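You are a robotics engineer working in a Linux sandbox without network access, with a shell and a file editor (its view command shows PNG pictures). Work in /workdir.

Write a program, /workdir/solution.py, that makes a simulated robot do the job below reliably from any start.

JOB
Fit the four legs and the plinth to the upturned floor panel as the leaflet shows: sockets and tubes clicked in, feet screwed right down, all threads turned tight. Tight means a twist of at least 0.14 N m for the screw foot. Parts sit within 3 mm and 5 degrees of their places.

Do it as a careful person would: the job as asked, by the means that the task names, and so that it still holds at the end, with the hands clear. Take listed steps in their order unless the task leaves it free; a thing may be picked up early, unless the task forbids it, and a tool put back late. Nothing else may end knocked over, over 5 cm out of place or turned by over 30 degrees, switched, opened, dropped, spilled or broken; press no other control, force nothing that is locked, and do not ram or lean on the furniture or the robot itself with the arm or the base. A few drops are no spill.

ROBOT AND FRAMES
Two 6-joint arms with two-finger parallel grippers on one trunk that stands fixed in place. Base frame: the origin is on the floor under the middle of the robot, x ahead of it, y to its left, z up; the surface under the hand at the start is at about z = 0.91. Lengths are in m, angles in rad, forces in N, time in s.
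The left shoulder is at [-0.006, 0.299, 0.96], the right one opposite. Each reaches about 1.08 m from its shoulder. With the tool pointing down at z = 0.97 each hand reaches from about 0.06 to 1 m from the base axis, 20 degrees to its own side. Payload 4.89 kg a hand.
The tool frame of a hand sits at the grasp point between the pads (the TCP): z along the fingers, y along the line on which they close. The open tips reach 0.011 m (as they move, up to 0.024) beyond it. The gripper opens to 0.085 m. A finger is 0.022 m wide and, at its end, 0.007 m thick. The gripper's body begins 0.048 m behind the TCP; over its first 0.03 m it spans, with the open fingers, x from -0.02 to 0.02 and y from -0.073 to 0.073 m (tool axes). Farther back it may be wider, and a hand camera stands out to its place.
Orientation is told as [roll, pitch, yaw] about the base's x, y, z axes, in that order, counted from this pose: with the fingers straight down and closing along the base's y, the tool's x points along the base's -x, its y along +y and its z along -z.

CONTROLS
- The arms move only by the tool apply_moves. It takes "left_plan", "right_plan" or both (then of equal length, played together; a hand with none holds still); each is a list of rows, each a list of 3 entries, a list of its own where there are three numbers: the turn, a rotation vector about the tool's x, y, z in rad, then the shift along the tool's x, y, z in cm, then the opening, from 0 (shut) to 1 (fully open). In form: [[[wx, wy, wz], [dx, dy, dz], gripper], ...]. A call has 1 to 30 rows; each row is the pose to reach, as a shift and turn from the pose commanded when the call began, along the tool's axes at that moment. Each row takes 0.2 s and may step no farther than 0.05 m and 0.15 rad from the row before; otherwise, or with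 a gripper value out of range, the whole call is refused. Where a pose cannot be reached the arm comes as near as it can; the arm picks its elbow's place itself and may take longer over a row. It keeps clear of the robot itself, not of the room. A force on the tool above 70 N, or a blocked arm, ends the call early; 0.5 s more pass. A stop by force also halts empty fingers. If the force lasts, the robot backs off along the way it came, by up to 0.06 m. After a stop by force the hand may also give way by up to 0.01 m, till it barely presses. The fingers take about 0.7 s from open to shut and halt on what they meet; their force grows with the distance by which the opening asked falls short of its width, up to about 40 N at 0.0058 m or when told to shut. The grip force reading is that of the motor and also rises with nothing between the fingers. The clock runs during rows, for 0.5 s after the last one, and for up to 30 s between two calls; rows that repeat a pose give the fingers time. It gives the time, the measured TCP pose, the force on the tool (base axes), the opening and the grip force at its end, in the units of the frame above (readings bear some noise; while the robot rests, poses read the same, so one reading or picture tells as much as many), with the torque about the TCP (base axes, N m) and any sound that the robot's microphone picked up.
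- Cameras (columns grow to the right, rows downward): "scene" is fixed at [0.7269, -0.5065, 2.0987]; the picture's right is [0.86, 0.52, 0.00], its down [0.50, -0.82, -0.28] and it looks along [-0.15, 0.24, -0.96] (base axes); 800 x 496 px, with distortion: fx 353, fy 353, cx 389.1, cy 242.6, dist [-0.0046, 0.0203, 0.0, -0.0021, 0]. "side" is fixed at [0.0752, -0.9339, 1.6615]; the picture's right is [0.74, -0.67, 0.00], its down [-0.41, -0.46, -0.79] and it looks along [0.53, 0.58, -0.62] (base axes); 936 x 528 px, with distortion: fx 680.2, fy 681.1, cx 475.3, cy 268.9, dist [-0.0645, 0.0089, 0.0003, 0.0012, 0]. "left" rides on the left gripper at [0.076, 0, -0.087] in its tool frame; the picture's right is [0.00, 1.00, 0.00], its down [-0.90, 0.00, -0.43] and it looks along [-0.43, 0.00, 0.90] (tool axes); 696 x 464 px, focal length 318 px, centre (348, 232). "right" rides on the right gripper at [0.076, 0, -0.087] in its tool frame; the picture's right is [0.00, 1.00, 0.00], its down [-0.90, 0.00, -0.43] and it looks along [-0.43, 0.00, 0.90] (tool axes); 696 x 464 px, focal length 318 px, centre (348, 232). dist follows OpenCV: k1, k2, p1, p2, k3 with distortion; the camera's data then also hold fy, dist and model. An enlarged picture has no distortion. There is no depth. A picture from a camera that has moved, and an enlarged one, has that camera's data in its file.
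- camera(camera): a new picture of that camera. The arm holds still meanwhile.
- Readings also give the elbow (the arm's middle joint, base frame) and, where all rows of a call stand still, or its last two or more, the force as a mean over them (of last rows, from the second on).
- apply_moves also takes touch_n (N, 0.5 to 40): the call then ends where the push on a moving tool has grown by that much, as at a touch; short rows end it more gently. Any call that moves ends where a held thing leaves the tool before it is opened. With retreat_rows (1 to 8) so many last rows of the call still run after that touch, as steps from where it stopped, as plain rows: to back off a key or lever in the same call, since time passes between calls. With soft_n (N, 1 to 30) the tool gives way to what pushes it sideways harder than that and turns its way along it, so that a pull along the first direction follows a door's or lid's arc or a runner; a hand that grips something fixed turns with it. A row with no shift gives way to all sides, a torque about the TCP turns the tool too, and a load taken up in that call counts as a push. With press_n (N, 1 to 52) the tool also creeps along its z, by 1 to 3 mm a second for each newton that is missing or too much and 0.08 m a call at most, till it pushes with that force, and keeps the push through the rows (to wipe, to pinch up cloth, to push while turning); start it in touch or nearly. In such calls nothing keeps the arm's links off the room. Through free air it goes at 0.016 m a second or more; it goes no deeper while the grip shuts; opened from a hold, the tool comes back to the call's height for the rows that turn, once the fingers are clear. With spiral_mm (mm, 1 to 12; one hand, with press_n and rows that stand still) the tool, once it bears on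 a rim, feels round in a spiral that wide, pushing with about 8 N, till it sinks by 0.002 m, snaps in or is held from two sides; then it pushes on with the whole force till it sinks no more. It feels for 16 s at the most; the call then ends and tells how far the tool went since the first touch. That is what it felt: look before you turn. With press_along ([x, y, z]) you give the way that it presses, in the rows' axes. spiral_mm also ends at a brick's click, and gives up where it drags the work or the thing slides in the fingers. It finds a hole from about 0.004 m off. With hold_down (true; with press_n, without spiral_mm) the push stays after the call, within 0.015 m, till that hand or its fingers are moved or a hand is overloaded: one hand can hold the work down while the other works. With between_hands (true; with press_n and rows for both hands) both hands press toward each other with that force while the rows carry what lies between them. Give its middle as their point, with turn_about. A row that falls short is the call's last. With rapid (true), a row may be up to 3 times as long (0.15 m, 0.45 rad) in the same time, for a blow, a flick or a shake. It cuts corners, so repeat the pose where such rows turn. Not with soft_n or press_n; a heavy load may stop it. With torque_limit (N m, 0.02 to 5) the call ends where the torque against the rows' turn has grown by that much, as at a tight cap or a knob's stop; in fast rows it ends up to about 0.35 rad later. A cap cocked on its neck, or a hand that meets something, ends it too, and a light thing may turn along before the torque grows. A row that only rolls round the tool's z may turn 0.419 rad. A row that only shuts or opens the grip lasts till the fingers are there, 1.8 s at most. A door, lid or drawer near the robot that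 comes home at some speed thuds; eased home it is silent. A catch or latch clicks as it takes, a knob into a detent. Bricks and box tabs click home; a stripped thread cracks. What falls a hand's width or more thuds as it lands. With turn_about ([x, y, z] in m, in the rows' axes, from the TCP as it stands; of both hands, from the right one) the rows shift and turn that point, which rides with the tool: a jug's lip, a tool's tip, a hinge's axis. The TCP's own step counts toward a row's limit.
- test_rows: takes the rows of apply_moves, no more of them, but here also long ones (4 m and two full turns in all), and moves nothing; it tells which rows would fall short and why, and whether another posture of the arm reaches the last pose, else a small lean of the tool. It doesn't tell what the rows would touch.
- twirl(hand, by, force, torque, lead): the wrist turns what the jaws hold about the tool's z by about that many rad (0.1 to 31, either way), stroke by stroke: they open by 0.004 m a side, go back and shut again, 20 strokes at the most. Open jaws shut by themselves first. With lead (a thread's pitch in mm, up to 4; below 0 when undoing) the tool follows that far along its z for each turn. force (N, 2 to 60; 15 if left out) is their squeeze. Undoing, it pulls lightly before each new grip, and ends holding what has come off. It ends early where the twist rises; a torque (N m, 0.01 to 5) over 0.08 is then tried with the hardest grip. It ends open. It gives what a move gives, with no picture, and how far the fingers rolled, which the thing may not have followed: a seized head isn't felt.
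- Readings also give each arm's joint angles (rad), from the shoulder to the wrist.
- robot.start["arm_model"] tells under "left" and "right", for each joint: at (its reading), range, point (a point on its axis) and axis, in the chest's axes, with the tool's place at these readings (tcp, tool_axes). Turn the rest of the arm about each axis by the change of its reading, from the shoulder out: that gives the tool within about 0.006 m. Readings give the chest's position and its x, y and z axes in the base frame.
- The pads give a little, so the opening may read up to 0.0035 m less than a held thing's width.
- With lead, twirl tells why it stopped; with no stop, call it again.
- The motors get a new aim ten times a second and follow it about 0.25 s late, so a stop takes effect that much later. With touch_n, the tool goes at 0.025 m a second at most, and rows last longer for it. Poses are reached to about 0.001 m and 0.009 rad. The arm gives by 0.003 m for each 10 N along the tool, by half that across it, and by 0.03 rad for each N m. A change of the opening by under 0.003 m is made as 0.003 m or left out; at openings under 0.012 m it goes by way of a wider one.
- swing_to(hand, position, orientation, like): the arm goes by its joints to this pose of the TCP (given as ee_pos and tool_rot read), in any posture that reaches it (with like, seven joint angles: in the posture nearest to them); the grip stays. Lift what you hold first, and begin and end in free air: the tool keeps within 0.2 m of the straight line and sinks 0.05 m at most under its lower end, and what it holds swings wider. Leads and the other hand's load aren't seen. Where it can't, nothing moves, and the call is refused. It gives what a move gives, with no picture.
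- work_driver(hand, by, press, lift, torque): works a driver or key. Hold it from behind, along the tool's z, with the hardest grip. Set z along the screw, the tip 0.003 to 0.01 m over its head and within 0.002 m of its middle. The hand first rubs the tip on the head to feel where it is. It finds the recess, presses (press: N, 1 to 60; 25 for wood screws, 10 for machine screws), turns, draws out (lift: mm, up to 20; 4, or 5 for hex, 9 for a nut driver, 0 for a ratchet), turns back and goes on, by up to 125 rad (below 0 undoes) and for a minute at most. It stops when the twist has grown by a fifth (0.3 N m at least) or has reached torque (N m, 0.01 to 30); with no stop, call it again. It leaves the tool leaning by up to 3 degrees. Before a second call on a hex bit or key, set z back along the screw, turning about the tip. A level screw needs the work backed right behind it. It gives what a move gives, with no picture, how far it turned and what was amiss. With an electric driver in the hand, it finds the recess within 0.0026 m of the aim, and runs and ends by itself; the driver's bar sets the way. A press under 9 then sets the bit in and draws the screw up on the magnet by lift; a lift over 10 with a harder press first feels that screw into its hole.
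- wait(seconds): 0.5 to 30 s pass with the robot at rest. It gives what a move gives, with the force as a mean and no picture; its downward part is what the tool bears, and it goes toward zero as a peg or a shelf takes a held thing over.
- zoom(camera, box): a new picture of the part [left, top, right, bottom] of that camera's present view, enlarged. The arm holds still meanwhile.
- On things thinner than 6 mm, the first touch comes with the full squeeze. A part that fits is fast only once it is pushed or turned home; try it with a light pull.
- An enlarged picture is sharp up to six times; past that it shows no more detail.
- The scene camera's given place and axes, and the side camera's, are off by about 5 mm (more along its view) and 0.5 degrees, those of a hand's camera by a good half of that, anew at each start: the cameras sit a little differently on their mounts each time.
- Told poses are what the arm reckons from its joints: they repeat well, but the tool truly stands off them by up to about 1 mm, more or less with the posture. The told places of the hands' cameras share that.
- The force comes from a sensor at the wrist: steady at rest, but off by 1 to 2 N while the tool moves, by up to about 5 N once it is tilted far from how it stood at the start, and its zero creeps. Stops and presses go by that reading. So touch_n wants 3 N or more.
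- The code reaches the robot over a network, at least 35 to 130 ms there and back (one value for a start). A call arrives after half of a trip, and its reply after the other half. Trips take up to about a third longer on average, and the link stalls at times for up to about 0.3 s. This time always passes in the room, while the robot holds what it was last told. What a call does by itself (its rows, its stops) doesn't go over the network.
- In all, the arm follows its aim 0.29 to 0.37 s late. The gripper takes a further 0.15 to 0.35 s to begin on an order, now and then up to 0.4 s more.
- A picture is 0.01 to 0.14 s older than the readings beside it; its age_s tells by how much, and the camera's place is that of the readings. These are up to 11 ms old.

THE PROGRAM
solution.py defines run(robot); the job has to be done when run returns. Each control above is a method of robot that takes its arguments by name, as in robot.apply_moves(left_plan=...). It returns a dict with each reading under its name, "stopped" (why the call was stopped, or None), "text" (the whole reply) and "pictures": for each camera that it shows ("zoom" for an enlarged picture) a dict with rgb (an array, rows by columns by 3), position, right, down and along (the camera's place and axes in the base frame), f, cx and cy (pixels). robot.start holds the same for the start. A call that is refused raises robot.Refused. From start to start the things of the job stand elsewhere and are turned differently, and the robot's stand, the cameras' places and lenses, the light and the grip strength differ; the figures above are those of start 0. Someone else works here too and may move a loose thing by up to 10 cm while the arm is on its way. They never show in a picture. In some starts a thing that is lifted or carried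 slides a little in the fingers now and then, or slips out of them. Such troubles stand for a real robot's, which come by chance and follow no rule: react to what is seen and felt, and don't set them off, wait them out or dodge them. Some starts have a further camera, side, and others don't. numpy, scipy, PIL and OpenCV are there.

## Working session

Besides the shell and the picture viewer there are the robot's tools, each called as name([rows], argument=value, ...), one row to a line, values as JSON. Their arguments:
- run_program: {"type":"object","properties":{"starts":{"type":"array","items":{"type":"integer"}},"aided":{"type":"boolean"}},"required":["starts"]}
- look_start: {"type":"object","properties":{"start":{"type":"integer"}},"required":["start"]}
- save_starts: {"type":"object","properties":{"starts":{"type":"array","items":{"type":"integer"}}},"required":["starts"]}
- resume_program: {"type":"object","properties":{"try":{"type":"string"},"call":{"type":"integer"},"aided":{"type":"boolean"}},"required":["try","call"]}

Start 0 reads:
t: 0.0
left_ee_pos: [0.3763, 0.0942, 1.2329]
left_tool_rot: [0.0, 0.0, 0.0]
left_wrist_force: [0.0, 0.0, 0.0]
left_wrist_torque: [0.0, 0.0, 0.0]
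left_finger_gap: 0.0851
left_grasp_force: 0.0
left_joint angles: [0.501, -0.112, 0.0, 1.445, 1.333, 1.571, 0.501]
left_elbow: [0.015, 0.4371, 1.382]
right_ee_pos: [0.5175, -0.2156, 1.1931]
right_tool_rot: [-0.002, 0.003, 0.002]
right_wrist_force: [0.0, 0.0, 0.0]
right_wrist_torque: [0.0, 0.0, 0.0]
right_finger_gap: 0.0851
right_grasp_force: 0.0
right_joint angles: [0.15, -0.012, 0.0, 1.454, 1.438, 1.573, 0.148]
right_elbow: [0.0541, -0.4141, 1.3852]
chest position: [0.0, 0.0001, 0.9601]
chest axes: [[1.0, 0.0, 0.0], [0.0, 1.0, 0.0], [0.0, 0.0, 1.0]]
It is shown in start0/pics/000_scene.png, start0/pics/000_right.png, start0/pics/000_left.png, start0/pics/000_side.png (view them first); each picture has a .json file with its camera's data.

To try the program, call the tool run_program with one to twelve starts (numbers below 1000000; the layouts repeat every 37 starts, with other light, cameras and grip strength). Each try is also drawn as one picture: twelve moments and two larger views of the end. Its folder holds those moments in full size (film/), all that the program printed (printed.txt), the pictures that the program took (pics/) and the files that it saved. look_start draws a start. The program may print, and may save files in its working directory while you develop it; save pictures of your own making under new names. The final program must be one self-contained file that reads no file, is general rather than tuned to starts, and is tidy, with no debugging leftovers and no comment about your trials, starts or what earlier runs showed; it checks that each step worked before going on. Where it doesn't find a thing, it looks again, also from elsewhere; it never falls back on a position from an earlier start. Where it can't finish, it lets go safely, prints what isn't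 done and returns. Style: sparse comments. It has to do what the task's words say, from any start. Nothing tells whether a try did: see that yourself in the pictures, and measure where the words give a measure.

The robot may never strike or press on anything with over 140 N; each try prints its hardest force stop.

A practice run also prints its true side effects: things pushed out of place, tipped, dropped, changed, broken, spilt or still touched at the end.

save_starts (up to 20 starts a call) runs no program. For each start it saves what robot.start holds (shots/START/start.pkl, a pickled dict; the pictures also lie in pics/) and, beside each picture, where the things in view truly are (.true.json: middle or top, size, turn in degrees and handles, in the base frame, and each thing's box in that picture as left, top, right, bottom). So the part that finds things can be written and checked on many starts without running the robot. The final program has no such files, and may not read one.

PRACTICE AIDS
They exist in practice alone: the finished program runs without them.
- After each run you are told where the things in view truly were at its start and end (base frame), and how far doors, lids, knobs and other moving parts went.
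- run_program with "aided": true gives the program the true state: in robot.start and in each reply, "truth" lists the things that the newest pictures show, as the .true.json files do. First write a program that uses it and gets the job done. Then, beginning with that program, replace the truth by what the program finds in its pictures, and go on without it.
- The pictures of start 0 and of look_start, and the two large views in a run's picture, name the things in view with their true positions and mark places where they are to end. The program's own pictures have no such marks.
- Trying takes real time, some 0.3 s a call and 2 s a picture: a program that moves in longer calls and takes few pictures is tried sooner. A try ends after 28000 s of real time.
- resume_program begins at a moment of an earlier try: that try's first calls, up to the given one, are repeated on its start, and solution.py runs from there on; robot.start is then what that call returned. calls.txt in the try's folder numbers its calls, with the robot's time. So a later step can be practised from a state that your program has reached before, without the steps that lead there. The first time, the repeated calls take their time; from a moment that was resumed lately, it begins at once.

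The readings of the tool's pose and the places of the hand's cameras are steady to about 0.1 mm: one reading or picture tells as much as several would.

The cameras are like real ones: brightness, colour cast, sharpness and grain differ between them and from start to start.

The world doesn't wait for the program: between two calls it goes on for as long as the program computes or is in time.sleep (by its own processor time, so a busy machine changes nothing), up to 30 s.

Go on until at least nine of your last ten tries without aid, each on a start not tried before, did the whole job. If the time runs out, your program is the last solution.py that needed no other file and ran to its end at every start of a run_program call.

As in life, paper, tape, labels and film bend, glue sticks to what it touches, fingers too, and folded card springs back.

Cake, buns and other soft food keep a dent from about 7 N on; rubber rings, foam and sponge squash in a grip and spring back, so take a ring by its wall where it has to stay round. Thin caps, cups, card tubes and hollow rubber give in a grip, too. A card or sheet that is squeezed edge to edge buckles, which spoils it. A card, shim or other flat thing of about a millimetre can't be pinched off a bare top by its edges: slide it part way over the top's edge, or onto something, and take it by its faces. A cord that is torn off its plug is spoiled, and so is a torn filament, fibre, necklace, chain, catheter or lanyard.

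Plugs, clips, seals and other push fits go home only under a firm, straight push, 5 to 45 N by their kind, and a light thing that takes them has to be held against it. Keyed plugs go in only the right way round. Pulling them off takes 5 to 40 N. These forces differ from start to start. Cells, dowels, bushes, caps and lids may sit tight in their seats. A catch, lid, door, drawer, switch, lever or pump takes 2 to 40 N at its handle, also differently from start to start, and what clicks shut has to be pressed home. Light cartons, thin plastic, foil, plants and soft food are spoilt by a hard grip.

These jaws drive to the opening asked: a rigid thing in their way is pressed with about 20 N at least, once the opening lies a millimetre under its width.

```bash
cd /workdir; ls -laR . | head -60; nproc; free -g; python3 -c "import cv2, scipy, numpy; print(cv2.__version__, scipy.__version__, numpy.__version__)"
```

```text
.:
total 16
drwxr-xr-x  4 agent agent 4096 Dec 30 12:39 .
drwxr-xr-x 22 root  root  4096 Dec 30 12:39 ..
drwxr-xr-x  2 agent agent 4096 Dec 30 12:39 pics
drwxr-xr-x  3 agent agent 4096 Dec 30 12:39 start0

./pics:
total 8
drwxr-xr-x 2 agent agent 4096 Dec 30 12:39 .
drwxr-xr-x 4 agent agent 4096 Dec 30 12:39 ..

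./start0:
total 12
drwxr-xr-x 3 agent agent 4096 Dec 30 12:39 .
drwxr-xr-x 4 agent agent 4096 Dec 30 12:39 ..
drwxr-xr-x 2 agent agent 4096 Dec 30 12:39 pics

./start0/pics:
total 2180
drwxr-xr-x 2 agent agent   4096 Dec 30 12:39 .
drwxr-xr-x 3 agent agent   4096 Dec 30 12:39 ..
-rw-r--r-- 1 agent agent    196 Jan  1  1970 000_left.json
-rw-r--r-- 1 agent agent 436998 Jan  1  1970 000_left.png
-rw-r--r-- 1 agent agent    194 Jan  1  1970 000_right.json
-rw-r--r-- 1 agent agent 374288 Jan  1  1970 000_right.png
-rw-r--r-- 1 agent agent    274 Jan  1  1970 000_scene.json
-rw-r--r-- 1 agent agent 602748 Jan  1  1970 000_scene.png
-rw-r--r-- 1 agent agent    277 Jan  1  1970 000_side.json
-rw-r--r-- 1 agent agent 783359 Jan  1  1970 000_side.png
2
               total        used        free      shared  buff/cache   available
Mem:               3           0           3           0           0           3
Swap:              0           0           0
4.12.0 1.16.1 2.3.5
```

View /workdir/start0/pics/000_scene.png

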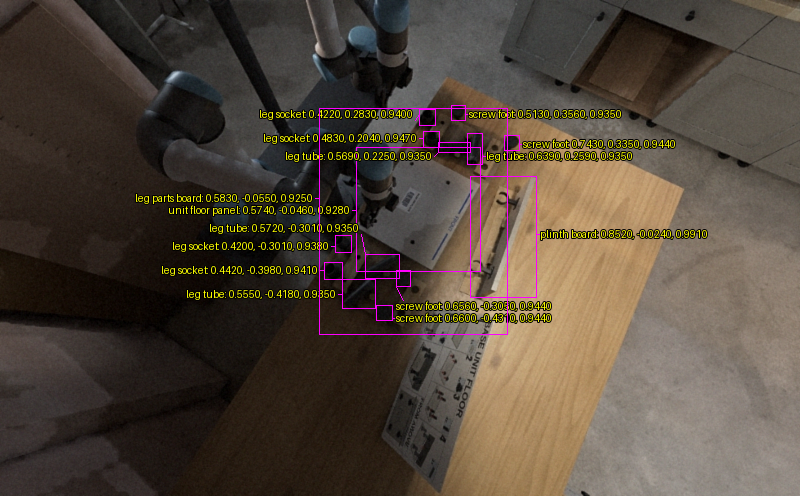

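View /workdir/start0/pics/000_right.png

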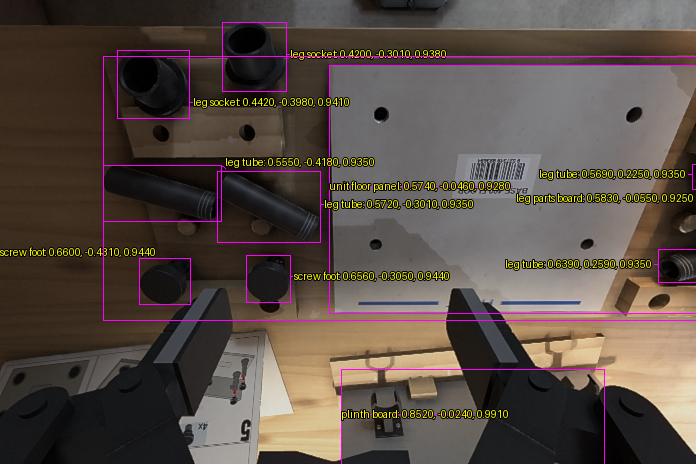

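View /workdir/start0/pics/000_left.png

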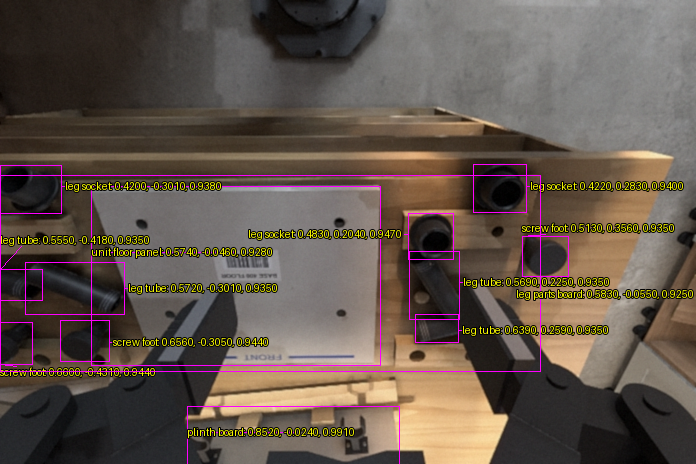

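View /workdir/start0/pics/000_side.png

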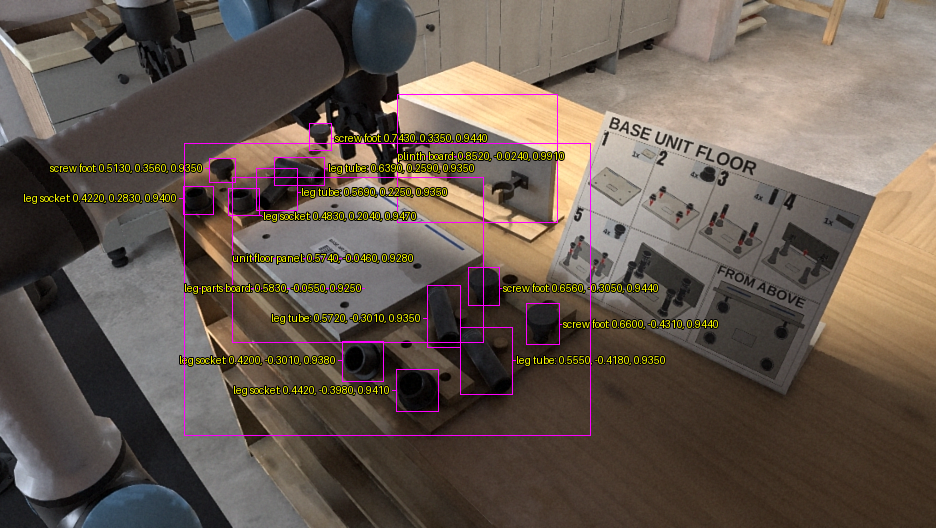

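save_starts(starts=[0,1,2,3,4,5,6,7,8,9,10,11,12,13,14,15,16,17,18,19])

```text
shots/0: start.pkl, pics/000_scene.true.json, pics/000_right.true.json, pics/000_left.true.json, pics/000_side.true.json
shots/1: start.pkl, pics/000_scene.true.json, pics/000_right.true.json, pics/000_left.true.json, pics/000_side.true.json
shots/2: start.pkl, pics/000_scene.true.json, pics/000_right.true.json, pics/000_left.true.json, pics/000_side.true.json
shots/3: start.pkl, pics/000_scene.true.json, pics/000_right.true.json, pics/000_left.true.json, pics/000_side.true.json
shots/4: start.pkl, pics/000_scene.true.json, pics/000_right.true.json, pics/000_left.true.json, pics/000_side.true.json
shots/5: start.pkl, pics/000_scene.true.json, pics/000_right.true.json, pics/000_left.true.json, pics/000_side.true.json
shots/6: start.pkl, pics/000_scene.true.json, pics/000_right.true.json, pics/000_left.true.json, pics/000_side.true.json
shots/7: start.pkl, pics/000_scene.true.json, pics/000_right.true.json, pics/000_left.true.json, pics/000_side.true.json
shots/8: start.pkl, pics/000_scene.true.json, pics/000_right.true.json, pics/000_left.true.json, pics/000_side.true.json
shots/9: start.pkl, pics/000_scene.true.json, pics/000_right.true.json, pics/000_left.true.json, pics/000_side.true.json
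shots/10: start.pkl, pics/000_scene.true.json, pics/000_right.true.json, pics/000_left.true.json, pics/000_side.true.json
shots/11: start.pkl, pics/000_scene.true.json, pics/000_right.true.json, pics/000_left.true.json, pics/000_side.true.json
shots/12: start.pkl, pics/000_scene.true.json, pics/000_right.true.json, pics/000_left.true.json, pics/000_side.true.json
shots/13: start.pkl, pics/000_scene.true.json, pics/000_right.true.json, pics/000_left.true.json, pics/000_side.true.json
shots/14: start.pkl, pics/000_scene.true.json, pics/000_right.true.json, pics/000_left.true.json, pics/000_side.true.json
shots/15: start.pkl, pics/000_scene.true.json, pics/000_right.true.json, pics/000_left.true.json, pics/000_side.true.json
shots/16: start.pkl, pics/000_scene.true.json, pics/000_right.true.json, pics/000_left.true.json, pics/000_side.true.json
shots/17: start.pkl, pics/000_scene.true.json, pics/000_right.true.json, pics/000_left.true.json, pics/000_side.true.json
shots/18: start.pkl, pics/000_scene.true.json, pics/000_right.true.json, pics/000_left.true.json, pics/000_side.true.json
shots/19: start.pkl, pics/000_scene.true.json, pics/000_right.true.json, pics/000_left.true.json, pics/000_side.true.json
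```

```bash
cd /workdir; cat start0/pics/*.json; ls -R shots | head -40
```

```text
{"position": [0.2997, 0.0949, 1.3202], "right": [-0.0015, 1.0, -0.0003], "down": [0.9024, 0.0014, 0.4309], "along": [0.4309, 0.0004, -0.9024], "f": 318.5, "cx": 348.0, "cy": 232.0, "age_s": 0.105}{"position": [0.441, -0.215, 1.2799], "right": [-0.002, 1.0, -0.0009], "down": [0.9037, 0.0022, 0.4281], "along": [0.4281, 0.0001, -0.9037], "f": 318.5, "cx": 348.0, "cy": 232.0, "age_s": 0.073}{"position": [0.7269, -0.5065, 2.0987], "right": [0.8558, 0.5173, 0.0], "down": [0.4964, -0.8213, -0.2813], "along": [-0.1455, 0.2407, -0.9596], "f": 353.0, "cx": 389.1, "cy": 242.6, "fy": 353.0, "dist": [-0.0046, 0.0203, 0.0, -0.0021, 0], "model": "radial", "age_s": 0.074}{"position": [0.0752, -0.9339, 1.6615], "right": [0.7411, -0.6714, 0.0], "down": [-0.4144, -0.4574, -0.7868], "along": [0.5283, 0.5831, -0.6172], "f": 680.2, "cx": 475.3, "cy": 268.9, "fy": 681.1, "dist": [-0.0645, 0.0089, 0.0003, 0.0012, 0], "model": "radial", "age_s": 0.104}shots:
0
1
10
11
12
13
14
15
16
17
18
19
2
3
4
5
6
7
8
9

shots/0:
pics
start.pkl

shots/0/pics:
000_left.json
000_left.png
000_left.true.json
000_right.json
000_right.png
000_right.true.json
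000_scene.json
000_scene.png
000_scene.true.json
000_side.json
000_side.png
000_side.true.json
```

```bash
cd /workdir; cat shots/0/pics/000_scene.true.json; python3 -c "
import pickle
d=pickle.load(open('shots/0/start.pkl','rb'))
for k,v in d.items():
    if k=='pictures':
        for c,p in v.items(): print(c,{a:(b if a!='rgb' else b.shape) for a,b in p.items()})
    else: print(k,':',v)
"
```

```text
{"time_s": 0.0, "things": [{"name": "unit floor panel", "centre": [0.574, -0.046, 0.928], "size": [0.364, 0.301, 0.018], "yaw": -90.0, "tilt": 0, "foot_top_z": [0.919, 0.937], "box": [356, 147, 480, 271]}, {"name": "plinth board", "centre": [0.852, -0.024, 0.991], "size": [0.4, 0.083, 0.145], "yaw": -83.0, "tilt": 0, "foot_top_z": [0.919, 1.064], "box": [470, 176, 536, 297]}, {"name": "leg socket", "centre": [0.483, 0.204, 0.947], "size": [0.058, 0.058, 0.043], "yaw": -89.0, "tilt": 0, "foot_top_z": [0.926, 0.969], "box": [423, 131, 439, 147]}, {"name": "leg socket", "centre": [0.422, 0.283, 0.94], "size": [0.058, 0.058, 0.043], "yaw": -174.0, "tilt": 0, "foot_top_z": [0.919, 0.962], "box": [419, 109, 435, 125]}, {"name": "leg socket", "centre": [0.42, -0.301, 0.938], "size": [0.058, 0.058, 0.043], "yaw": -134.0, "tilt": 47, "foot_top_z": [0.894, 0.982], "box": [335, 235, 351, 252]}, {"name": "leg socket", "centre": [0.442, -0.398, 0.941], "size": [0.058, 0.058, 0.043], "yaw": -26.0, "tilt": 26, "foot_top_z": [0.904, 0.978], "box": [324, 262, 342, 279]}, {"name": "leg tube", "centre": [0.569, 0.225, 0.935], "size": [0.031, 0.031, 0.114], "yaw": 151.0, "tilt": 90, "foot_top_z": [0.919, 0.95], "box": [438, 142, 470, 152]}, {"name": "leg tube", "centre": [0.639, 0.259, 0.935], "size": [0.031, 0.031, 0.114], "yaw": 155.0, "tilt": 90, "foot_top_z": [0.919, 0.95], "box": [467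, 133, 482, 164]}, {"name": "leg tube", "centre": [0.572, -0.301, 0.935], "size": [0.031, 0.031, 0.114], "yaw": -167.0, "tilt": 90, "foot_top_z": [0.919, 0.95], "box": [365, 254, 399, 278]}, {"name": "leg tube", "centre": [0.555, -0.418, 0.935], "size": [0.031, 0.031, 0.114], "yaw": -170.0, "tilt": 90, "foot_top_z": [0.919, 0.95], "box": [342, 279, 375, 308]}, {"name": "screw foot", "centre": [0.513, 0.356, 0.935], "size": [0.049, 0.049, 0.051], "yaw": -39.0, "tilt": 0, "foot_top_z": [0.91, 0.961], "box": [451, 105, 465, 120]}, {"name": "screw foot", "centre": [0.743, 0.335, 0.944], "size": [0.049, 0.049, 0.051], "yaw": 172.0, "tilt": 0, "foot_top_z": [0.919, 0.97], "box": [504, 135, 519, 150]}, {"name": "screw foot", "centre": [0.656, -0.305, 0.944], "size": [0.049, 0.049, 0.051], "yaw": 72.0, "tilt": 0, "foot_top_z": [0.919, 0.97], "box": [396, 270, 410, 286]}, {"name": "screw foot", "centre": [0.66, -0.431, 0.944], "size": [0.049, 0.049, 0.051], "yaw": 165.0, "tilt": 0, "foot_top_z": [0.919, 0.97], "box": [376, 305, 392, 320]}, {"name": "leg parts board", "centre": [0.583, -0.055, 0.925], "size": [0.8, 0.335, 0.031], "yaw": -89.0, "tilt": 0, "foot_top_z": [0.91, 0.941], "box": [319, 108, 507, 334]}]}stopped : None
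text : t: 0.0
left_ee_pos: [0.3763, 0.0942, 1.2329]
left_tool_rot: [0.0, 0.0, 0.0]
left_wrist_force: [0.0, 0.0, 0.0]
left_wrist_torque: [0.0, 0.0, 0.0]
left_finger_gap: 0.0851
left_grasp_force: 0.0
left_joint angles: [0.501, -0.112, 0.0, 1.445, 1.333, 1.571, 0.501]
left_elbow: [0.015, 0.4371, 1.382]
right_ee_pos: [0.5175, -0.2156, 1.1931]
right_tool_rot: [-0.002, 0.003, 0.002]
right_wrist_force: [0.0, 0.0, 0.0]
right_wrist_torque: [0.0, 0.0, 0.0]
right_finger_gap: 0.0851
right_grasp_force: 0.0
right_joint angles: [0.15, -0.012, 0.0, 1.454, 1.438, 1.573, 0.148]
right_elbow: [0.0541, -0.4141, 1.3852]
chest position: [0.0, 0.0001, 0.9601]
chest axes: [[1.0, 0.0, 0.0], [0.0, 1.0, 0.0], [0.0, 0.0, 1.0]]
t : 0.0
left_ee_pos : [0.3763, 0.0942, 1.2329]
left_tool_rot : [0.0, 0.0, 0.0]
left_wrist_force : [0.0, 0.0, 0.0]
left_wrist_torque : [0.0, 0.0, 0.0]
left_finger_gap : 0.0851
left_grasp_force : 0.0
left_joint angles : [0.501, -0.112, 0.0, 1.445, 1.333, 1.571, 0.501]
left_elbow : [0.015, 0.4371, 1.382]
right_ee_pos : [0.5175, -0.2156, 1.1931]
right_tool_rot : [-0.002, 0.003, 0.002]
right_wrist_force : [0.0, 0.0, 0.0]
right_wrist_torque : [0.0, 0.0, 0.0]
right_finger_gap : 0.0851
right_grasp_force : 0.0
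right_joint angles : [0.15, -0.012, 0.0, 1.454, 1.438, 1.573, 0.148]
right_elbow : [0.0541, -0.4141, 1.3852]
chest position : [0.0, 0.0001, 0.9601]
chest axes : [[1.0, 0.0, 0.0], [0.0, 1.0, 0.0], [0.0, 0.0, 1.0]]
scene {'position': array([ 0.7269, -0.5065,  2.0987]), 'right': array([0.8558, 0.5173, 0.    ]), 'down': array([ 0.4964, -0.8213, -0.2813]), 'along': array([-0.1455,  0.2407, -0.9596]), 'f': 353.0, 'cx': 389.1, 'cy': 242.6, 'fy': 353.0, 'dist': array([-0.0046,  0.0203,  0.    , -0.0021,  0.    ]), 'model': 'radial', 'age_s': 0.074, 'rgb': (496, 800, 3)}
right {'position': array([ 0.441 , -0.215 ,  1.2799]), 'right': array([-2.e-03,  1.e+00, -9.e-04]), 'down': array([0.9037, 0.0022, 0.4281]), 'along': array([ 4.281e-01,  1.000e-04, -9.037e-01]), 'f': 318.5, 'cx': 348.0, 'cy': 232.0, 'age_s': 0.073, 'rgb': (464, 696, 3)}
left {'position': array([0.2997, 0.0949, 1.3202]), 'right': array([-1.5e-03,  1.0e+00, -3.0e-04]), 'down': array([0.9024, 0.0014, 0.4309]), 'along': array([ 4.309e-01,  4.000e-04, -9.024e-01]), 'f': 318.5, 'cx': 348.0, 'cy': 232.0, 'age_s': 0.105, 'rgb': (464, 696, 3)}
side {'position': array([ 0.0752, -0.9339,  1.6615]), 'right': array([ 0.7411, -0.6714,  0.    ]), 'down': array([-0.4144, -0.4574, -0.7868]), 'along': array([ 0.5283,  0.5831, -0.6172]), 'f': 680.2, 'cx': 475.3, 'cy': 268.9, 'fy': 681.1, 'dist': array([-0.0645,  0.0089,  0.0003,  0.0012,  0.    ]), 'model': 'radial', 'age_s': 0.104, 'rgb': (528, 936, 3)}
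arm_model : {'left': {'at': [0.50021, -0.11188, 0.0, 1.44426, 1.33343, 1.57045, 0.50073], 'range': [[-2.96706, 2.96706], [-1.65806, 1.95477], [0.0, 0.0], [0.03491, 2.86234], [-1.15192, 4.76475], [-2.96706, 2.96706], [-3.05433, 3.05433]], 'point': [[0.06, 0.42, 0.0], [-0.0062, 0.2989, 0.0], [-0.0062, 0.2989, 0.0], [0.015, 0.4366, 0.4223], [0.3493, 0.2539, 0.5149], [0.2884, 0.1425, 0.5149], [0.3762, 0.0944, 0.415]], 'axis': [[0.0, 0.0, -1.0], [0.4795, 0.8775, 0.0], [0.0, 0.0, 0.0], [0.4795, 0.8775, 0.0], [-0.4795, -0.8775, 0.0], [0.8775, -0.4795, 0.001], [-0.0007, 0.0009, 1.0]], 'slides': [False, False, False, False, False, False, False], 'tcp': [0.3763, 0.0943, 0.2729], 'tool_axes': [[-1.0, -0.0005, -0.0007], [-0.0005, 1.0, -0.0009], [0.0007, -0.0009, -1.0]]}, 'right': {'at': [0.15027, -0.01187, 0.0, 1.45368, 1.43885, 1.57184, 0.14923], 'range': [[-2.96706, 2.96706], [-1.65806, 1.95477], [0.0, 0.0], [0.03491, 2.86234], [-1.15192, 4.76475], [-2.96706, 2.96706], [-3.05433, 3.05433]], 'point': [[0.06, -0.42, 0.0], [0.0394, -0.2836, 0.0], [0.0394, -0.2836, 0.0], [0.054, -0.4138, 0.425], [0.4383, -0.3557, 0.4754], [0.4193, -0.2301, 0.4754], [0.5179, -0.2153, 0.3751]], 'axis': [[0.0, 0.0, 1.0], [-0.1497, 0.9887, 0.0], [0.0, 0.0, 0.0], [-0.1497, 0.9887, 0.0], [0.1497, -0.9887, 0.0], [-0.9887, -0.1497, 0.0029], [-0.0027, -0.0014, -1.0]], 'slides': [False, False, False, False, False, False, False], 'tcp': [0.5175, -0.2155, 0.2331], 'tool_axes': [[-1.0, -0.0011, 0.0027], [-0.0011, 1.0, -0.0014], [-0.0027, -0.0014, -1.0]]}}
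```

```bash
cd /workdir; python3 -c "
import cv2
im=cv2.imread('shots/0/pics/000_side.png')
c=im[100:400,540:890]
cv2.imwrite('pics/leaf0.png',cv2.resize(c,None,fx=3.5,fy=3.5,interpolation=cv2.INTER_CUBIC))
"
```

```text
(no output)
```

View /workdir/pics/leaf0.png

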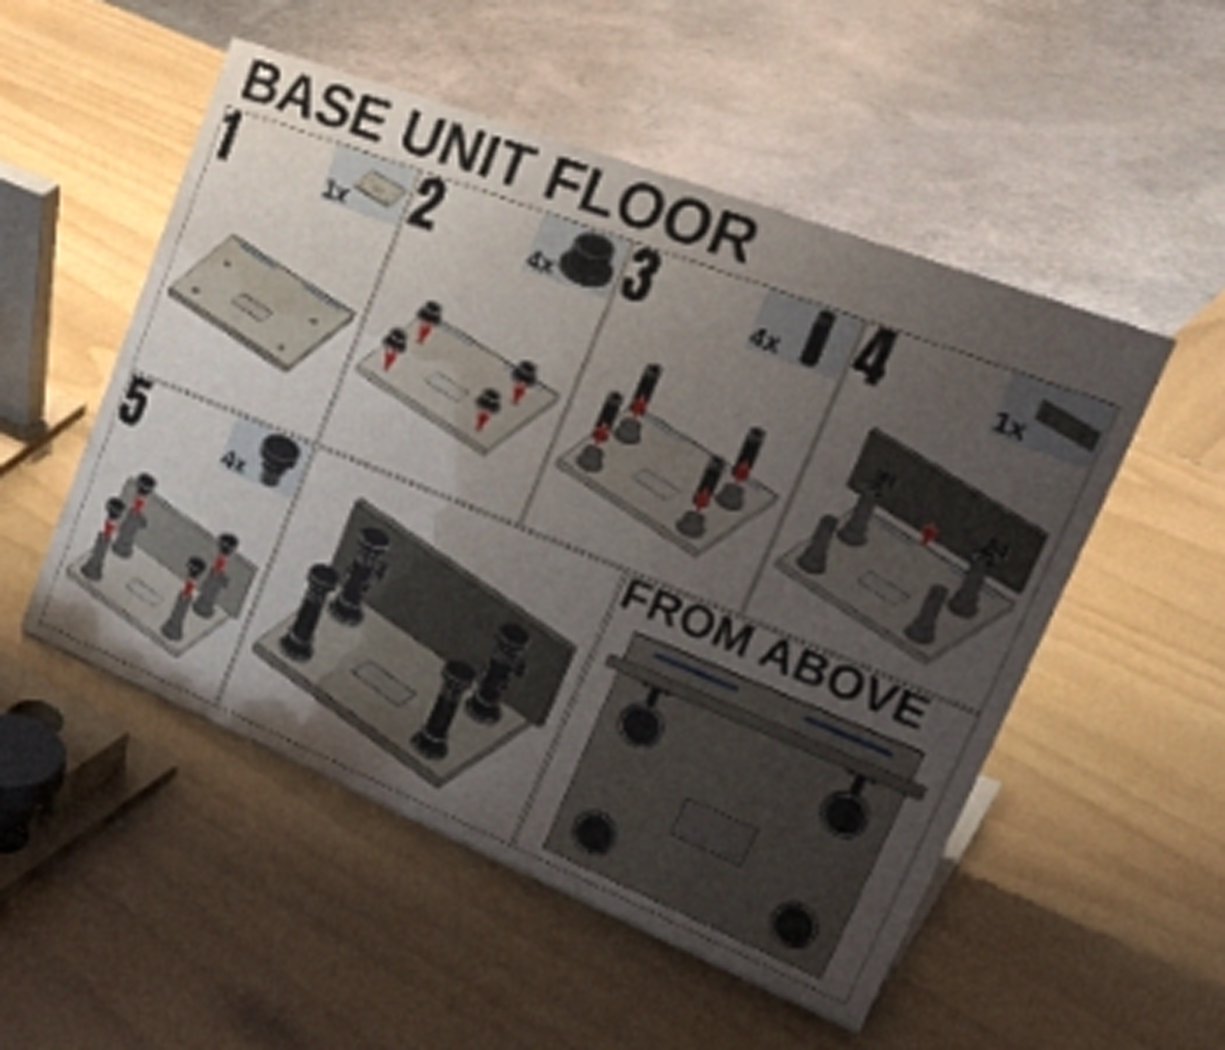

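save_starts(starts=[20,21,22,23,24,25,26,27,28,29,30,31,32,33,34,35,36])

```text
shots/20: start.pkl, pics/000_scene.true.json, pics/000_right.true.json, pics/000_left.true.json, pics/000_side.true.json
shots/21: start.pkl, pics/000_scene.true.json, pics/000_right.true.json, pics/000_left.true.json, pics/000_side.true.json
shots/22: start.pkl, pics/000_scene.true.json, pics/000_right.true.json, pics/000_left.true.json, pics/000_side.true.json
shots/23: start.pkl, pics/000_scene.true.json, pics/000_right.true.json, pics/000_left.true.json, pics/000_side.true.json
shots/24: start.pkl, pics/000_scene.true.json, pics/000_right.true.json, pics/000_left.true.json, pics/000_side.true.json
shots/25: start.pkl, pics/000_scene.true.json, pics/000_right.true.json, pics/000_left.true.json, pics/000_side.true.json
shots/26: start.pkl, pics/000_scene.true.json, pics/000_right.true.json, pics/000_left.true.json, pics/000_side.true.json
shots/27: start.pkl, pics/000_scene.true.json, pics/000_right.true.json, pics/000_left.true.json, pics/000_side.true.json
shots/28: start.pkl, pics/000_scene.true.json, pics/000_right.true.json, pics/000_left.true.json, pics/000_side.true.json
shots/29: start.pkl, pics/000_scene.true.json, pics/000_right.true.json, pics/000_left.true.json, pics/000_side.true.json
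shots/30: start.pkl, pics/000_scene.true.json, pics/000_right.true.json, pics/000_left.true.json, pics/000_side.true.json
shots/31: start.pkl, pics/000_scene.true.json, pics/000_right.true.json, pics/000_left.true.json, pics/000_side.true.json
shots/32: start.pkl, pics/000_scene.true.json, pics/000_right.true.json, pics/000_left.true.json, pics/000_side.true.json
shots/33: start.pkl, pics/000_scene.true.json, pics/000_right.true.json, pics/000_left.true.json, pics/000_side.true.json
shots/34: start.pkl, pics/000_scene.true.json, pics/000_right.true.json, pics/000_left.true.json, pics/000_side.true.json
shots/35: start.pkl, pics/000_scene.true.json, pics/000_right.true.json, pics/000_left.true.json, pics/000_side.true.json
shots/36: start.pkl, pics/000_scene.true.json, pics/000_right.true.json, pics/000_left.true.json, pics/000_side.true.json
```

```bash
cd /workdir; cat > dump.py <<'E'
import json,glob,sys,pickle
for s in range(20):
    th={}
    for f in glob.glob(f'shots/{s}/pics/*.true.json'):
        for t in json.load(open(f))['things']:
            th[(t['name'],tuple(t['centre']))]=t
    d=pickle.load(open(f'shots/{s}/start.pkl','rb'))
    print('---',s,list(d['pictures']),d['left_ee_pos'],d['right_ee_pos'],d['left_tool_rot'],d['chest position'])
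    for k in sorted(th):
        t=th[k]; print('  ',t['name'],t['centre'],t['size'],t['yaw'],t['tilt'],t['foot_top_z'])
E
python3 dump.py | head -170
```

```text
--- 0 ['scene', 'right', 'left', 'side'] [0.3763, 0.0942, 1.2329] [0.5175, -0.2156, 1.1931] [0.0, 0.0, 0.0] [0.0, 0.0001, 0.9601]
   leg parts board [0.583, -0.055, 0.925] [0.8, 0.335, 0.031] -89.0 0 [0.91, 0.941]
   leg socket [0.42, -0.301, 0.938] [0.058, 0.058, 0.043] -134.0 47 [0.894, 0.982]
   leg socket [0.422, 0.283, 0.94] [0.058, 0.058, 0.043] -174.0 0 [0.919, 0.962]
   leg socket [0.442, -0.398, 0.941] [0.058, 0.058, 0.043] -26.0 26 [0.904, 0.978]
   leg socket [0.483, 0.204, 0.947] [0.058, 0.058, 0.043] -89.0 0 [0.926, 0.969]
   leg tube [0.555, -0.418, 0.935] [0.031, 0.031, 0.114] -170.0 90 [0.919, 0.95]
   leg tube [0.569, 0.225, 0.935] [0.031, 0.031, 0.114] 151.0 90 [0.919, 0.95]
   leg tube [0.572, -0.301, 0.935] [0.031, 0.031, 0.114] -167.0 90 [0.919, 0.95]
   leg tube [0.639, 0.259, 0.935] [0.031, 0.031, 0.114] 155.0 90 [0.919, 0.95]
   plinth board [0.852, -0.024, 0.991] [0.4, 0.083, 0.145] -83.0 0 [0.919, 1.064]
   screw foot [0.513, 0.356, 0.935] [0.049, 0.049, 0.051] -39.0 0 [0.91, 0.961]
   screw foot [0.656, -0.305, 0.944] [0.049, 0.049, 0.051] 72.0 0 [0.919, 0.97]
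   screw foot [0.66, -0.431, 0.944] [0.049, 0.049, 0.051] 165.0 0 [0.919, 0.97]
   screw foot [0.743, 0.335, 0.944] [0.049, 0.049, 0.051] 172.0 0 [0.919, 0.97]
   unit floor panel [0.574, -0.046, 0.928] [0.364, 0.301, 0.018] -90.0 0 [0.919, 0.937]
--- 1 ['scene', 'right', 'left', 'side'] [0.5186, 0.2126, 1.1797] [0.4252, -0.2084, 1.2492] [-0.002, 0.0, 0.002] [-0.0001, 0.0001, 0.96]
   leg parts board [0.639, 0.0, 0.925] [0.8, 0.335, 0.031] -90.0 0 [0.91, 0.941]
   leg socket [0.499, -0.302, 0.941] [0.058, 0.058, 0.043] -36.0 26 [0.904, 0.978]
   leg socket [0.501, -0.423, 0.932] [0.058, 0.058, 0.043] -172.0 26 [0.898, 0.966]
   leg socket [0.541, 0.26, 0.947] [0.058, 0.058, 0.043] -90.0 0 [0.926, 0.969]
   leg socket [0.566, 0.421, 0.932] [0.058, 0.058, 0.043] 56.0 0 [0.91, 0.953]
   leg tube [0.612, 0.318, 0.935] [0.031, 0.031, 0.114] -56.0 90 [0.919, 0.95]
   leg tube [0.623, -0.286, 0.935] [0.031, 0.031, 0.114] -45.0 90 [0.919, 0.95]
   leg tube [0.693, -0.329, 0.935] [0.031, 0.031, 0.114] -44.0 90 [0.919, 0.95]
   leg tube [0.734, 0.432, 0.926] [0.031, 0.031, 0.114] 89.0 90 [0.904, 0.949]
   plinth board [0.904, 0.055, 0.991] [0.4, 0.083, 0.145] -94.0 0 [0.919, 1.064]
   screw foot [0.686, 0.288, 0.944] [0.049, 0.049, 0.051] 139.0 0 [0.919, 0.97]
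   screw foot [0.712, -0.263, 0.944] [0.049, 0.049, 0.051] 104.0 0 [0.919, 0.97]
   screw foot [0.825, -0.309, 0.933] [0.049, 0.049, 0.051] -118.0 84 [0.901, 0.965]
   screw foot [0.83, 0.332, 0.933] [0.049, 0.049, 0.051] 91.0 83 [0.901, 0.964]
   unit floor panel [0.639, 0.0, 0.928] [0.364, 0.301, 0.018] -90.0 0 [0.919, 0.937]
--- 2 ['scene', 'right', 'left', 'side'] [0.3734, 0.6017, 1.2459] [0.5243, -0.3208, 1.1631] [0.0, 0.0, 0.0] [-0.0001, -0.0, 0.9602]
   leg parts board [0.739, -0.05, 0.925] [0.8, 0.335, 0.031] -90.0 0 [0.91, 0.941]
   leg socket [0.59, -0.286, 0.941] [0.058, 0.058, 0.043] 174.0 28 [0.907, 0.975]
   leg socket [0.59, 0.312, 0.941] [0.058, 0.058, 0.043] -36.0 28 [0.903, 0.978]
   leg socket [0.591, -0.458, 0.931] [0.058, 0.058, 0.043] 63.0 0 [0.91, 0.953]
   leg socket [0.708, 0.21, 0.941] [0.058, 0.058, 0.043] 66.0 26 [0.904, 0.978]
   leg tube [0.762, -0.434, 0.935] [0.031, 0.031, 0.114] 56.0 90 [0.919, 0.95]
   leg tube [0.784, -0.299, 0.935] [0.031, 0.031, 0.114] 27.0 90 [0.919, 0.95]
   leg tube [0.792, 0.274, 0.935] [0.031, 0.031, 0.114] -35.0 90 [0.919, 0.95]
   leg tube [0.812, 0.195, 0.976] [0.031, 0.031, 0.114] -152.0 0 [0.919, 1.033]
   plinth board [0.967, -0.037, 0.991] [0.4, 0.083, 0.145] -90.0 0 [0.919, 1.064]
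   screw foot [0.799, 0.364, 0.935] [0.049, 0.049, 0.051] -92.0 0 [0.91, 0.961]
   screw foot [0.84, -0.475, 0.929] [0.049, 0.049, 0.051] 170.0 71 [0.895, 0.963]
   screw foot [0.862, -0.31, 0.945] [0.049, 0.049, 0.051] -90.0 0 [0.92, 0.971]
   screw foot [0.919, 0.228, 0.935] [0.049, 0.049, 0.051] 133.0 0 [0.91, 0.961]
   unit floor panel [0.739, -0.05, 0.928] [0.364, 0.301, 0.018] -90.0 0 [0.919, 0.937]
--- 3 ['scene', 'right', 'left', 'side'] [0.5052, 0.2422, 1.2012] [0.4905, -0.2711, 1.2487] [-0.002, 0.0, 0.0] [0.0001, -0.0, 0.96]
   leg parts board [0.639, 0.0, 0.925] [0.8, 0.335, 0.031] -90.0 0 [0.91, 0.941]
   leg socket [0.472, 0.348, 0.938] [0.058, 0.058, 0.043] 99.0 47 [0.898, 0.977]
   leg socket [0.483, 0.242, 0.94] [0.058, 0.058, 0.043] 92.0 34 [0.905, 0.975]
   leg socket [0.486, -0.344, 0.94] [0.058, 0.058, 0.043] 26.0 0 [0.919, 0.962]
   leg socket [0.541, -0.26, 0.947] [0.058, 0.058, 0.043] -90.0 0 [0.926, 0.969]
   leg tube [0.615, 0.297, 0.935] [0.031, 0.031, 0.114] -61.0 90 [0.919, 0.95]
   leg tube [0.617, -0.344, 0.935] [0.031, 0.031, 0.114] -66.0 90 [0.919, 0.95]
   leg tube [0.686, 0.338, 0.935] [0.031, 0.031, 0.114] -30.0 90 [0.919, 0.95]
   leg tube [0.705, -0.301, 0.935] [0.031, 0.031, 0.114] -58.0 90 [0.919, 0.95]
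   plinth board [0.877, 0.099, 0.991] [0.4, 0.083, 0.145] 93.0 0 [0.919, 1.064]
   screw foot [0.685, -0.374, 0.944] [0.049, 0.049, 0.051] 153.0 0 [0.919, 0.97]
   screw foot [0.762, 0.26, 0.945] [0.049, 0.049, 0.051] -90.0 0 [0.92, 0.971]
   screw foot [0.799, -0.39, 0.945] [0.049, 0.049, 0.051] -77.0 3 [0.918, 0.972]
   screw foot [0.82, 0.421, 0.935] [0.049, 0.049, 0.051] 91.0 0 [0.91, 0.961]
   unit floor panel [0.642, -0.024, 0.928] [0.364, 0.301, 0.018] -90.0 0 [0.919, 0.937]
--- 4 ['scene', 'right', 'left', 'side'] [0.45, 0.1494, 1.2209] [0.4409, -0.176, 1.2277] [0.0, 0.0, 0.0] [0.0001, -0.0001, 0.96]
   leg parts board [0.585, -0.048, 0.925] [0.8, 0.335, 0.031] -91.0 0 [0.91, 0.941]
   leg socket [0.421, 0.222, 0.938] [0.058, 0.058, 0.043] 132.0 47 [0.894, 0.982]
   leg socket [0.423, -0.444, 0.94] [0.058, 0.058, 0.043] 163.0 0 [0.919, 0.962]
   leg socket [0.485, -0.307, 0.947] [0.058, 0.058, 0.043] -91.0 0 [0.926, 0.969]
   leg socket [0.512, 0.36, 0.938] [0.058, 0.058, 0.043] 8.0 47 [0.898, 0.977]
   leg tube [0.527, -0.367, 0.976] [0.031, 0.031, 0.114] -102.0 0 [0.919, 1.033]
   leg tube [0.559, -0.434, 0.935] [0.031, 0.031, 0.114] -62.0 90 [0.919, 0.95]
   leg tube [0.637, 0.228, 0.935] [0.031, 0.031, 0.114] -3.0 90 [0.919, 0.95]
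   leg tube [0.659, 0.302, 0.935] [0.031, 0.031, 0.114] -72.0 90 [0.919, 0.95]
   plinth board [0.841, -0.012, 0.991] [0.4, 0.083, 0.145] -93.0 0 [0.919, 1.064]
   screw foot [0.662, -0.424, 0.944] [0.049, 0.049, 0.051] -146.0 0 [0.919, 0.97]
   screw foot [0.705, -0.309, 0.945] [0.049, 0.049, 0.051] -91.0 0 [0.92, 0.971]
   screw foot [0.71, 0.211, 0.945] [0.049, 0.049, 0.051] -91.0 0 [0.92, 0.971]
   screw foot [0.771, 0.354, 0.935] [0.049, 0.049, 0.051] 72.0 0 [0.91, 0.961]
   unit floor panel [0.585, -0.048, 0.928] [0.364, 0.301, 0.018] -91.0 0 [0.919, 0.937]
--- 5 ['scene', 'right', 'left', 'side'] [0.3803, 0.0798, 1.2555] [0.4748, -0.2983, 1.2242] [0.0, 0.0, 0.0] [-0.0001, -0.0001, 0.9599]
   leg parts board [0.642, -0.149, 0.925] [0.8, 0.335, 0.031] -90.0 0 [0.91, 0.941]
   leg socket [0.483, -0.542, 0.94] [0.058, 0.058, 0.043] -113.0 0 [0.919, 0.962]
   leg socket [0.543, 0.111, 0.947] [0.058, 0.058, 0.043] -90.0 0 [0.926, 0.969]
   leg socket [0.543, 0.201, 0.947] [0.058, 0.058, 0.043] -90.0 0 [0.926, 0.969]
   leg socket [0.589, -0.389, 0.941] [0.058, 0.058, 0.043] -118.0 26 [0.904, 0.978]
   leg tube [0.541, 0.351, 0.926] [0.031, 0.031, 0.114] -77.0 90 [0.904, 0.949]
   leg tube [0.65, -0.532, 0.935] [0.031, 0.031, 0.114] -62.0 90 [0.919, 0.95]
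   leg tube [0.682, 0.167, 0.935] [0.031, 0.031, 0.114] 1.0 90 [0.919, 0.95]
   leg tube [0.683, -0.409, 0.935] [0.031, 0.031, 0.114] 17.0 90 [0.919, 0.95]
   plinth board [0.898, -0.151, 0.991] [0.4, 0.083, 0.145] -92.0 0 [0.919, 1.064]
   screw foot [0.632, 0.097, 0.944] [0.049, 0.049, 0.051] -154.0 0 [0.919, 0.97]
   screw foot [0.715, 0.237, 0.944] [0.049, 0.049, 0.051] 159.0 0 [0.919, 0.97]
   screw foot [0.716, -0.522, 0.944] [0.049, 0.049, 0.051] 104.0 0 [0.919, 0.97]
   screw foot [0.766, -0.408, 0.945] [0.049, 0.049, 0.051] -90.0 0 [0.92, 0.971]
   unit floor panel [0.642, -0.149, 0.928] [0.364, 0.301, 0.018] -90.0 0 [0.919, 0.937]
--- 6 ['scene', 'right', 'left', 'side'] [0.5049, 0.2439, 1.2344] [0.4389, -0.1811, 1.2471] [0.0, 0.0, 0.0] [-0.0001, 0.0, 0.96]
   leg parts board [0.639, 0.0, 0.925] [0.8, 0.335, 0.031] -90.0 0 [0.91, 0.941]
   leg socket [0.512, -0.413, 0.932] [0.058, 0.058, 0.043] -39.0 0 [0.91, 0.953]
   leg socket [0.519, 0.418, 0.932] [0.058, 0.058, 0.043] 24.0 26 [0.895, 0.969]
   leg socket [0.542, 0.26, 0.947] [0.058, 0.058, 0.043] -90.0 0 [0.926, 0.969]
   leg socket [0.582, -0.246, 0.941] [0.058, 0.058, 0.043] -60.0 26 [0.904, 0.978]
   leg tube [0.615, 0.337, 0.935] [0.031, 0.031, 0.114] 21.0 90 [0.919, 0.95]
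   leg tube [0.62, 0.26, 0.976] [0.031, 0.031, 0.114] -120.0 0 [0.919, 1.033]
   leg tube [0.648, -0.408, 0.934] [0.031, 0.031, 0.114] -90.0 98 [0.909, 0.958]
   leg tube [0.685, -0.346, 0.935] [0.031, 0.031, 0.114] 63.0 90 [0.919, 0.95]
   plinth board [0.933, 0.015, 0.991] [0.4, 0.083, 0.145] 86.0 0 [0.919, 1.064]
   screw foot [0.724, 0.361, 0.945] [0.049, 0.049, 0.051] 127.0 3 [0.918, 0.972]
   screw foot [0.73, -0.414, 0.935] [0.049, 0.049, 0.051] 28.0 0 [0.91, 0.961]
   screw foot [0.804, -0.315, 0.944] [0.049, 0.049, 0.051] -5.0 0 [0.919, 0.97]
   screw foot [0.83, 0.289, 0.929] [0.049, 0.049, 0.051] -94.0 71 [0.893, 0.964]
   unit floor panel [0.639, 0.0, 0.928] [0.364, 0.301, 0.018] -90.0 0 [0.919, 0.937]
--- 7 ['scene', 'right', 'left', 'side'] [0.4543, 0.1361, 1.187] [0.5302, -0.3003, 1.2307] [0.0, 0.0, 0.001] [-0.0001, 0.0, 0.9601]
   leg parts board [0.589, -0.1, 0.925] [0.8, 0.335, 0.031] -90.0 0 [0.91, 0.941]
   leg socket [0.424, -0.463, 0.938] [0.058, 0.058, 0.043] -16.0 47 [0.898, 0.977]
   leg socket [0.447, 0.244, 0.941] [0.058, 0.058, 0.043] -112.0 26 [0.904, 0.977]
   leg socket [0.491, 0.16, 0.947] [0.058, 0.058, 0.043] -90.0 0 [0.926, 0.969]
   leg socket [0.492, -0.36, 0.947] [0.058, 0.058, 0.043] -90.0 0 [0.926, 0.969]
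   leg tube [0.602, -0.45, 0.976] [0.031, 0.031, 0.114] -90.0 0 [0.919, 1.033]
   leg tube [0.622, 0.196, 0.935] [0.031, 0.031, 0.114] 52.0 90 [0.919, 0.95]
   leg tube [0.632, -0.394, 0.935] [0.031, 0.031, 0.114] -38.0 90 [0.919, 0.95]
   leg tube [0.632, 0.261, 0.935] [0.031, 0.031, 0.114] -75.0 90 [0.919, 0.95]
   plinth board [0.866, 0.079, 0.991] [0.4, 0.083, 0.145] 78.0 0 [0.919, 1.064]
   screw foot [0.574, 0.315, 0.935] [0.049, 0.049, 0.051] -97.0 0 [0.91, 0.961]
   screw foot [0.673, -0.463, 0.945] [0.049, 0.049, 0.051] -31.0 2 [0.918, 0.972]
   screw foot [0.711, 0.16, 0.945] [0.049, 0.049, 0.051] -90.0 0 [0.92, 0.971]
   screw foot [0.781, -0.488, 0.929] [0.049, 0.049, 0.051] -103.0 71 [0.888, 0.969]
   unit floor panel [0.589, -0.1, 0.928] [0.364, 0.301, 0.018] -90.0 0 [0.919, 0.937]
--- 8 ['scene', 'right', 'left', 'side'] [0.5075, 0.2385, 1.2263] [0.4548, -0.1323, 1.195] [0.0, 0.002, 0.002] [-0.0, -0.0001, 0.96]
   leg parts board [0.639, 0.0, 0.925] [0.8, 0.335, 0.031] -90.0 0 [0.91, 0.941]
   leg socket [0.474, 0.275, 0.94] [0.058, 0.058, 0.043] -92.0 0 [0.919, 0.962]
   leg socket [0.475, 0.381, 0.938] [0.058, 0.058, 0.043] 126.0 46 [0.894, 0.982]
   leg socket [0.483, -0.252, 0.94] [0.058, 0.058, 0.043] -21.0 35 [0.901, 0.978]
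   leg socket [0.499, -0.415, 0.932] [0.058, 0.058, 0.043] -25.0 0 [0.91, 0.953]
   leg tube [0.596, -0.202, 0.935] [0.031, 0.031, 0.114] 154.0 90 [0.919, 0.95]
   leg tube [0.627, -0.292, 0.935] [0.031, 0.031, 0.114] 141.0 90 [0.919, 0.95]
   leg tube [0.641, 0.298, 0.935] [0.031, 0.031, 0.114] 36.0 90 [0.919, 0.95]
   leg tube [0.682, 0.389, 0.935] [0.031, 0.031, 0.114] 100.0 90 [0.919, 0.95]
   plinth board [0.987, 0.027, 0.982] [0.4, 0.083, 0.145] 89.0 0 [0.91, 1.055]
   screw foot [0.695, -0.24, 0.944] [0.049, 0.049, 0.051] 1.0 0 [0.919, 0.97]
   screw foot [0.721, 0.278, 0.945] [0.049, 0.049, 0.051] -90.0 2 [0.918, 0.971]
   screw foot [0.769, -0.436, 0.929] [0.049, 0.049, 0.051] -10.0 71 [0.888, 0.969]
   screw foot [0.829, 0.338, 0.929] [0.049, 0.049, 0.051] -23.0 71 [0.888, 0.97]
   unit floor panel [0.639, 0.0, 0.928] [0.364, 0.301, 0.018] -90.0 0 [0.919, 0.937]
--- 9 ['scene', 'right', 'left', 'side'] [0.4583, 0.1203, 1.1867] [0.4582, -0.3227, 1.2483] [0.0, 0.0, 0.0] [0.0001, 0.0, 0.9599]
   leg parts board [0.639, -0.1, 0.925] [0.8, 0.335, 0.031] -90.0 0 [0.91, 0.941]
   leg socket [0.475, -0.36, 0.94] [0.058, 0.058, 0.043] -136.0 0 [0.919, 0.962]
   leg socket [0.481, 0.179, 0.94] [0.058, 0.058, 0.043] -41.0 0 [0.919, 0.962]
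   leg socket [0.507, 0.315, 0.931] [0.058, 0.058, 0.043] -44.0 0 [0.91, 0.953]
   leg socket [0.533, -0.514, 0.931] [0.058, 0.058, 0.043] -128.0 0 [0.91, 0.953]
   leg tube [0.605, 0.166, 0.935] [0.031, 0.031, 0.114] 56.0 90 [0.919, 0.95]
   leg tube [0.608, -0.423, 0.976] [0.031, 0.031, 0.114] -48.0 0 [0.919, 1.033]
   leg tube [0.643, -0.503, 0.934] [0.031, 0.031, 0.114] -90.0 81 [0.909, 0.96]
   leg tube [0.7, 0.241, 0.935] [0.031, 0.031, 0.114] -51.0 90 [0.919, 0.95]
   plinth board [0.889, -0.06, 0.991] [0.4, 0.083, 0.145] -88.0 0 [0.919, 1.064]
   screw foot [0.629, 0.242, 0.944] [0.049, 0.049, 0.051] 98.0 0 [0.919, 0.97]
   screw foot [0.676, 0.13, 0.944] [0.049, 0.049, 0.051] -44.0 0 [0.919, 0.97]
   screw foot [0.681, -0.414, 0.944] [0.049, 0.049, 0.051] 108.0 0 [0.919, 0.97]
   screw foot [0.761, -0.36, 0.945] [0.049, 0.049, 0.051] -90.0 0 [0.92, 0.971]
   unit floor panel [0.639, -0.1, 0.928] [0.364, 0.301, 0.018] -90.0 0 [0.919, 0.937]
--- 10 ['scene', 'right', 'left', 'side'] [0.5213, 0.2057, 1.2137] [0.5239, -0.2002, 1.1655] [0.0, 0.0, 0.0] [-0.0, 0.0, 0.9599]
   leg parts board [0.689, 0.0, 0.925] [0.8, 0.335, 0.031] -90.0 0 [0.91, 0.941]
   leg socket [0.53, -0.319, 0.94] [0.058, 0.058, 0.043] 171.0 0 [0.919, 0.962]
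   leg socket [0.53, 0.248, 0.94] [0.058, 0.058, 0.043] 73.0 0 [0.919, 0.962]
   leg socket [0.614, 0.418, 0.932] [0.058, 0.058, 0.043] 103.0 0 [0.91, 0.953]
   leg socket [0.623, -0.42, 0.932] [0.058, 0.058, 0.043] -69.0 26 [0.898, 0.966]
   leg tube [0.669, -0.291, 0.935] [0.031, 0.031, 0.114] -37.0 90 [0.919, 0.95]
   leg tube [0.675, 0.273, 0.935] [0.031, 0.031, 0.114] 2.0 90 [0.919, 0.95]
   leg tube [0.728, -0.376, 0.935] [0.031, 0.031, 0.114] -10.0 90 [0.919, 0.95]
   leg tube [0.729, 0.362, 0.935] [0.031, 0.031, 0.114] -74.0 90 [0.919, 0.95]Traceback (most recent call last):
  File "/workdir/dump.py", line 10, in <module>
    t=th[k]; print('  ',t['name'],t['centre'],t['size'],t['yaw'],t['tilt'],t['foot_top_z'])
             ~~~~~^^^^^^^^^^^^^^^^^^^^^^^^^^^^^^^^^^^^^^^^^^^^^^^^^^^^^^^^^^^^^^^^^^^^^^^^^
BrokenPipeError: [Errno 32] Broken pipe
```

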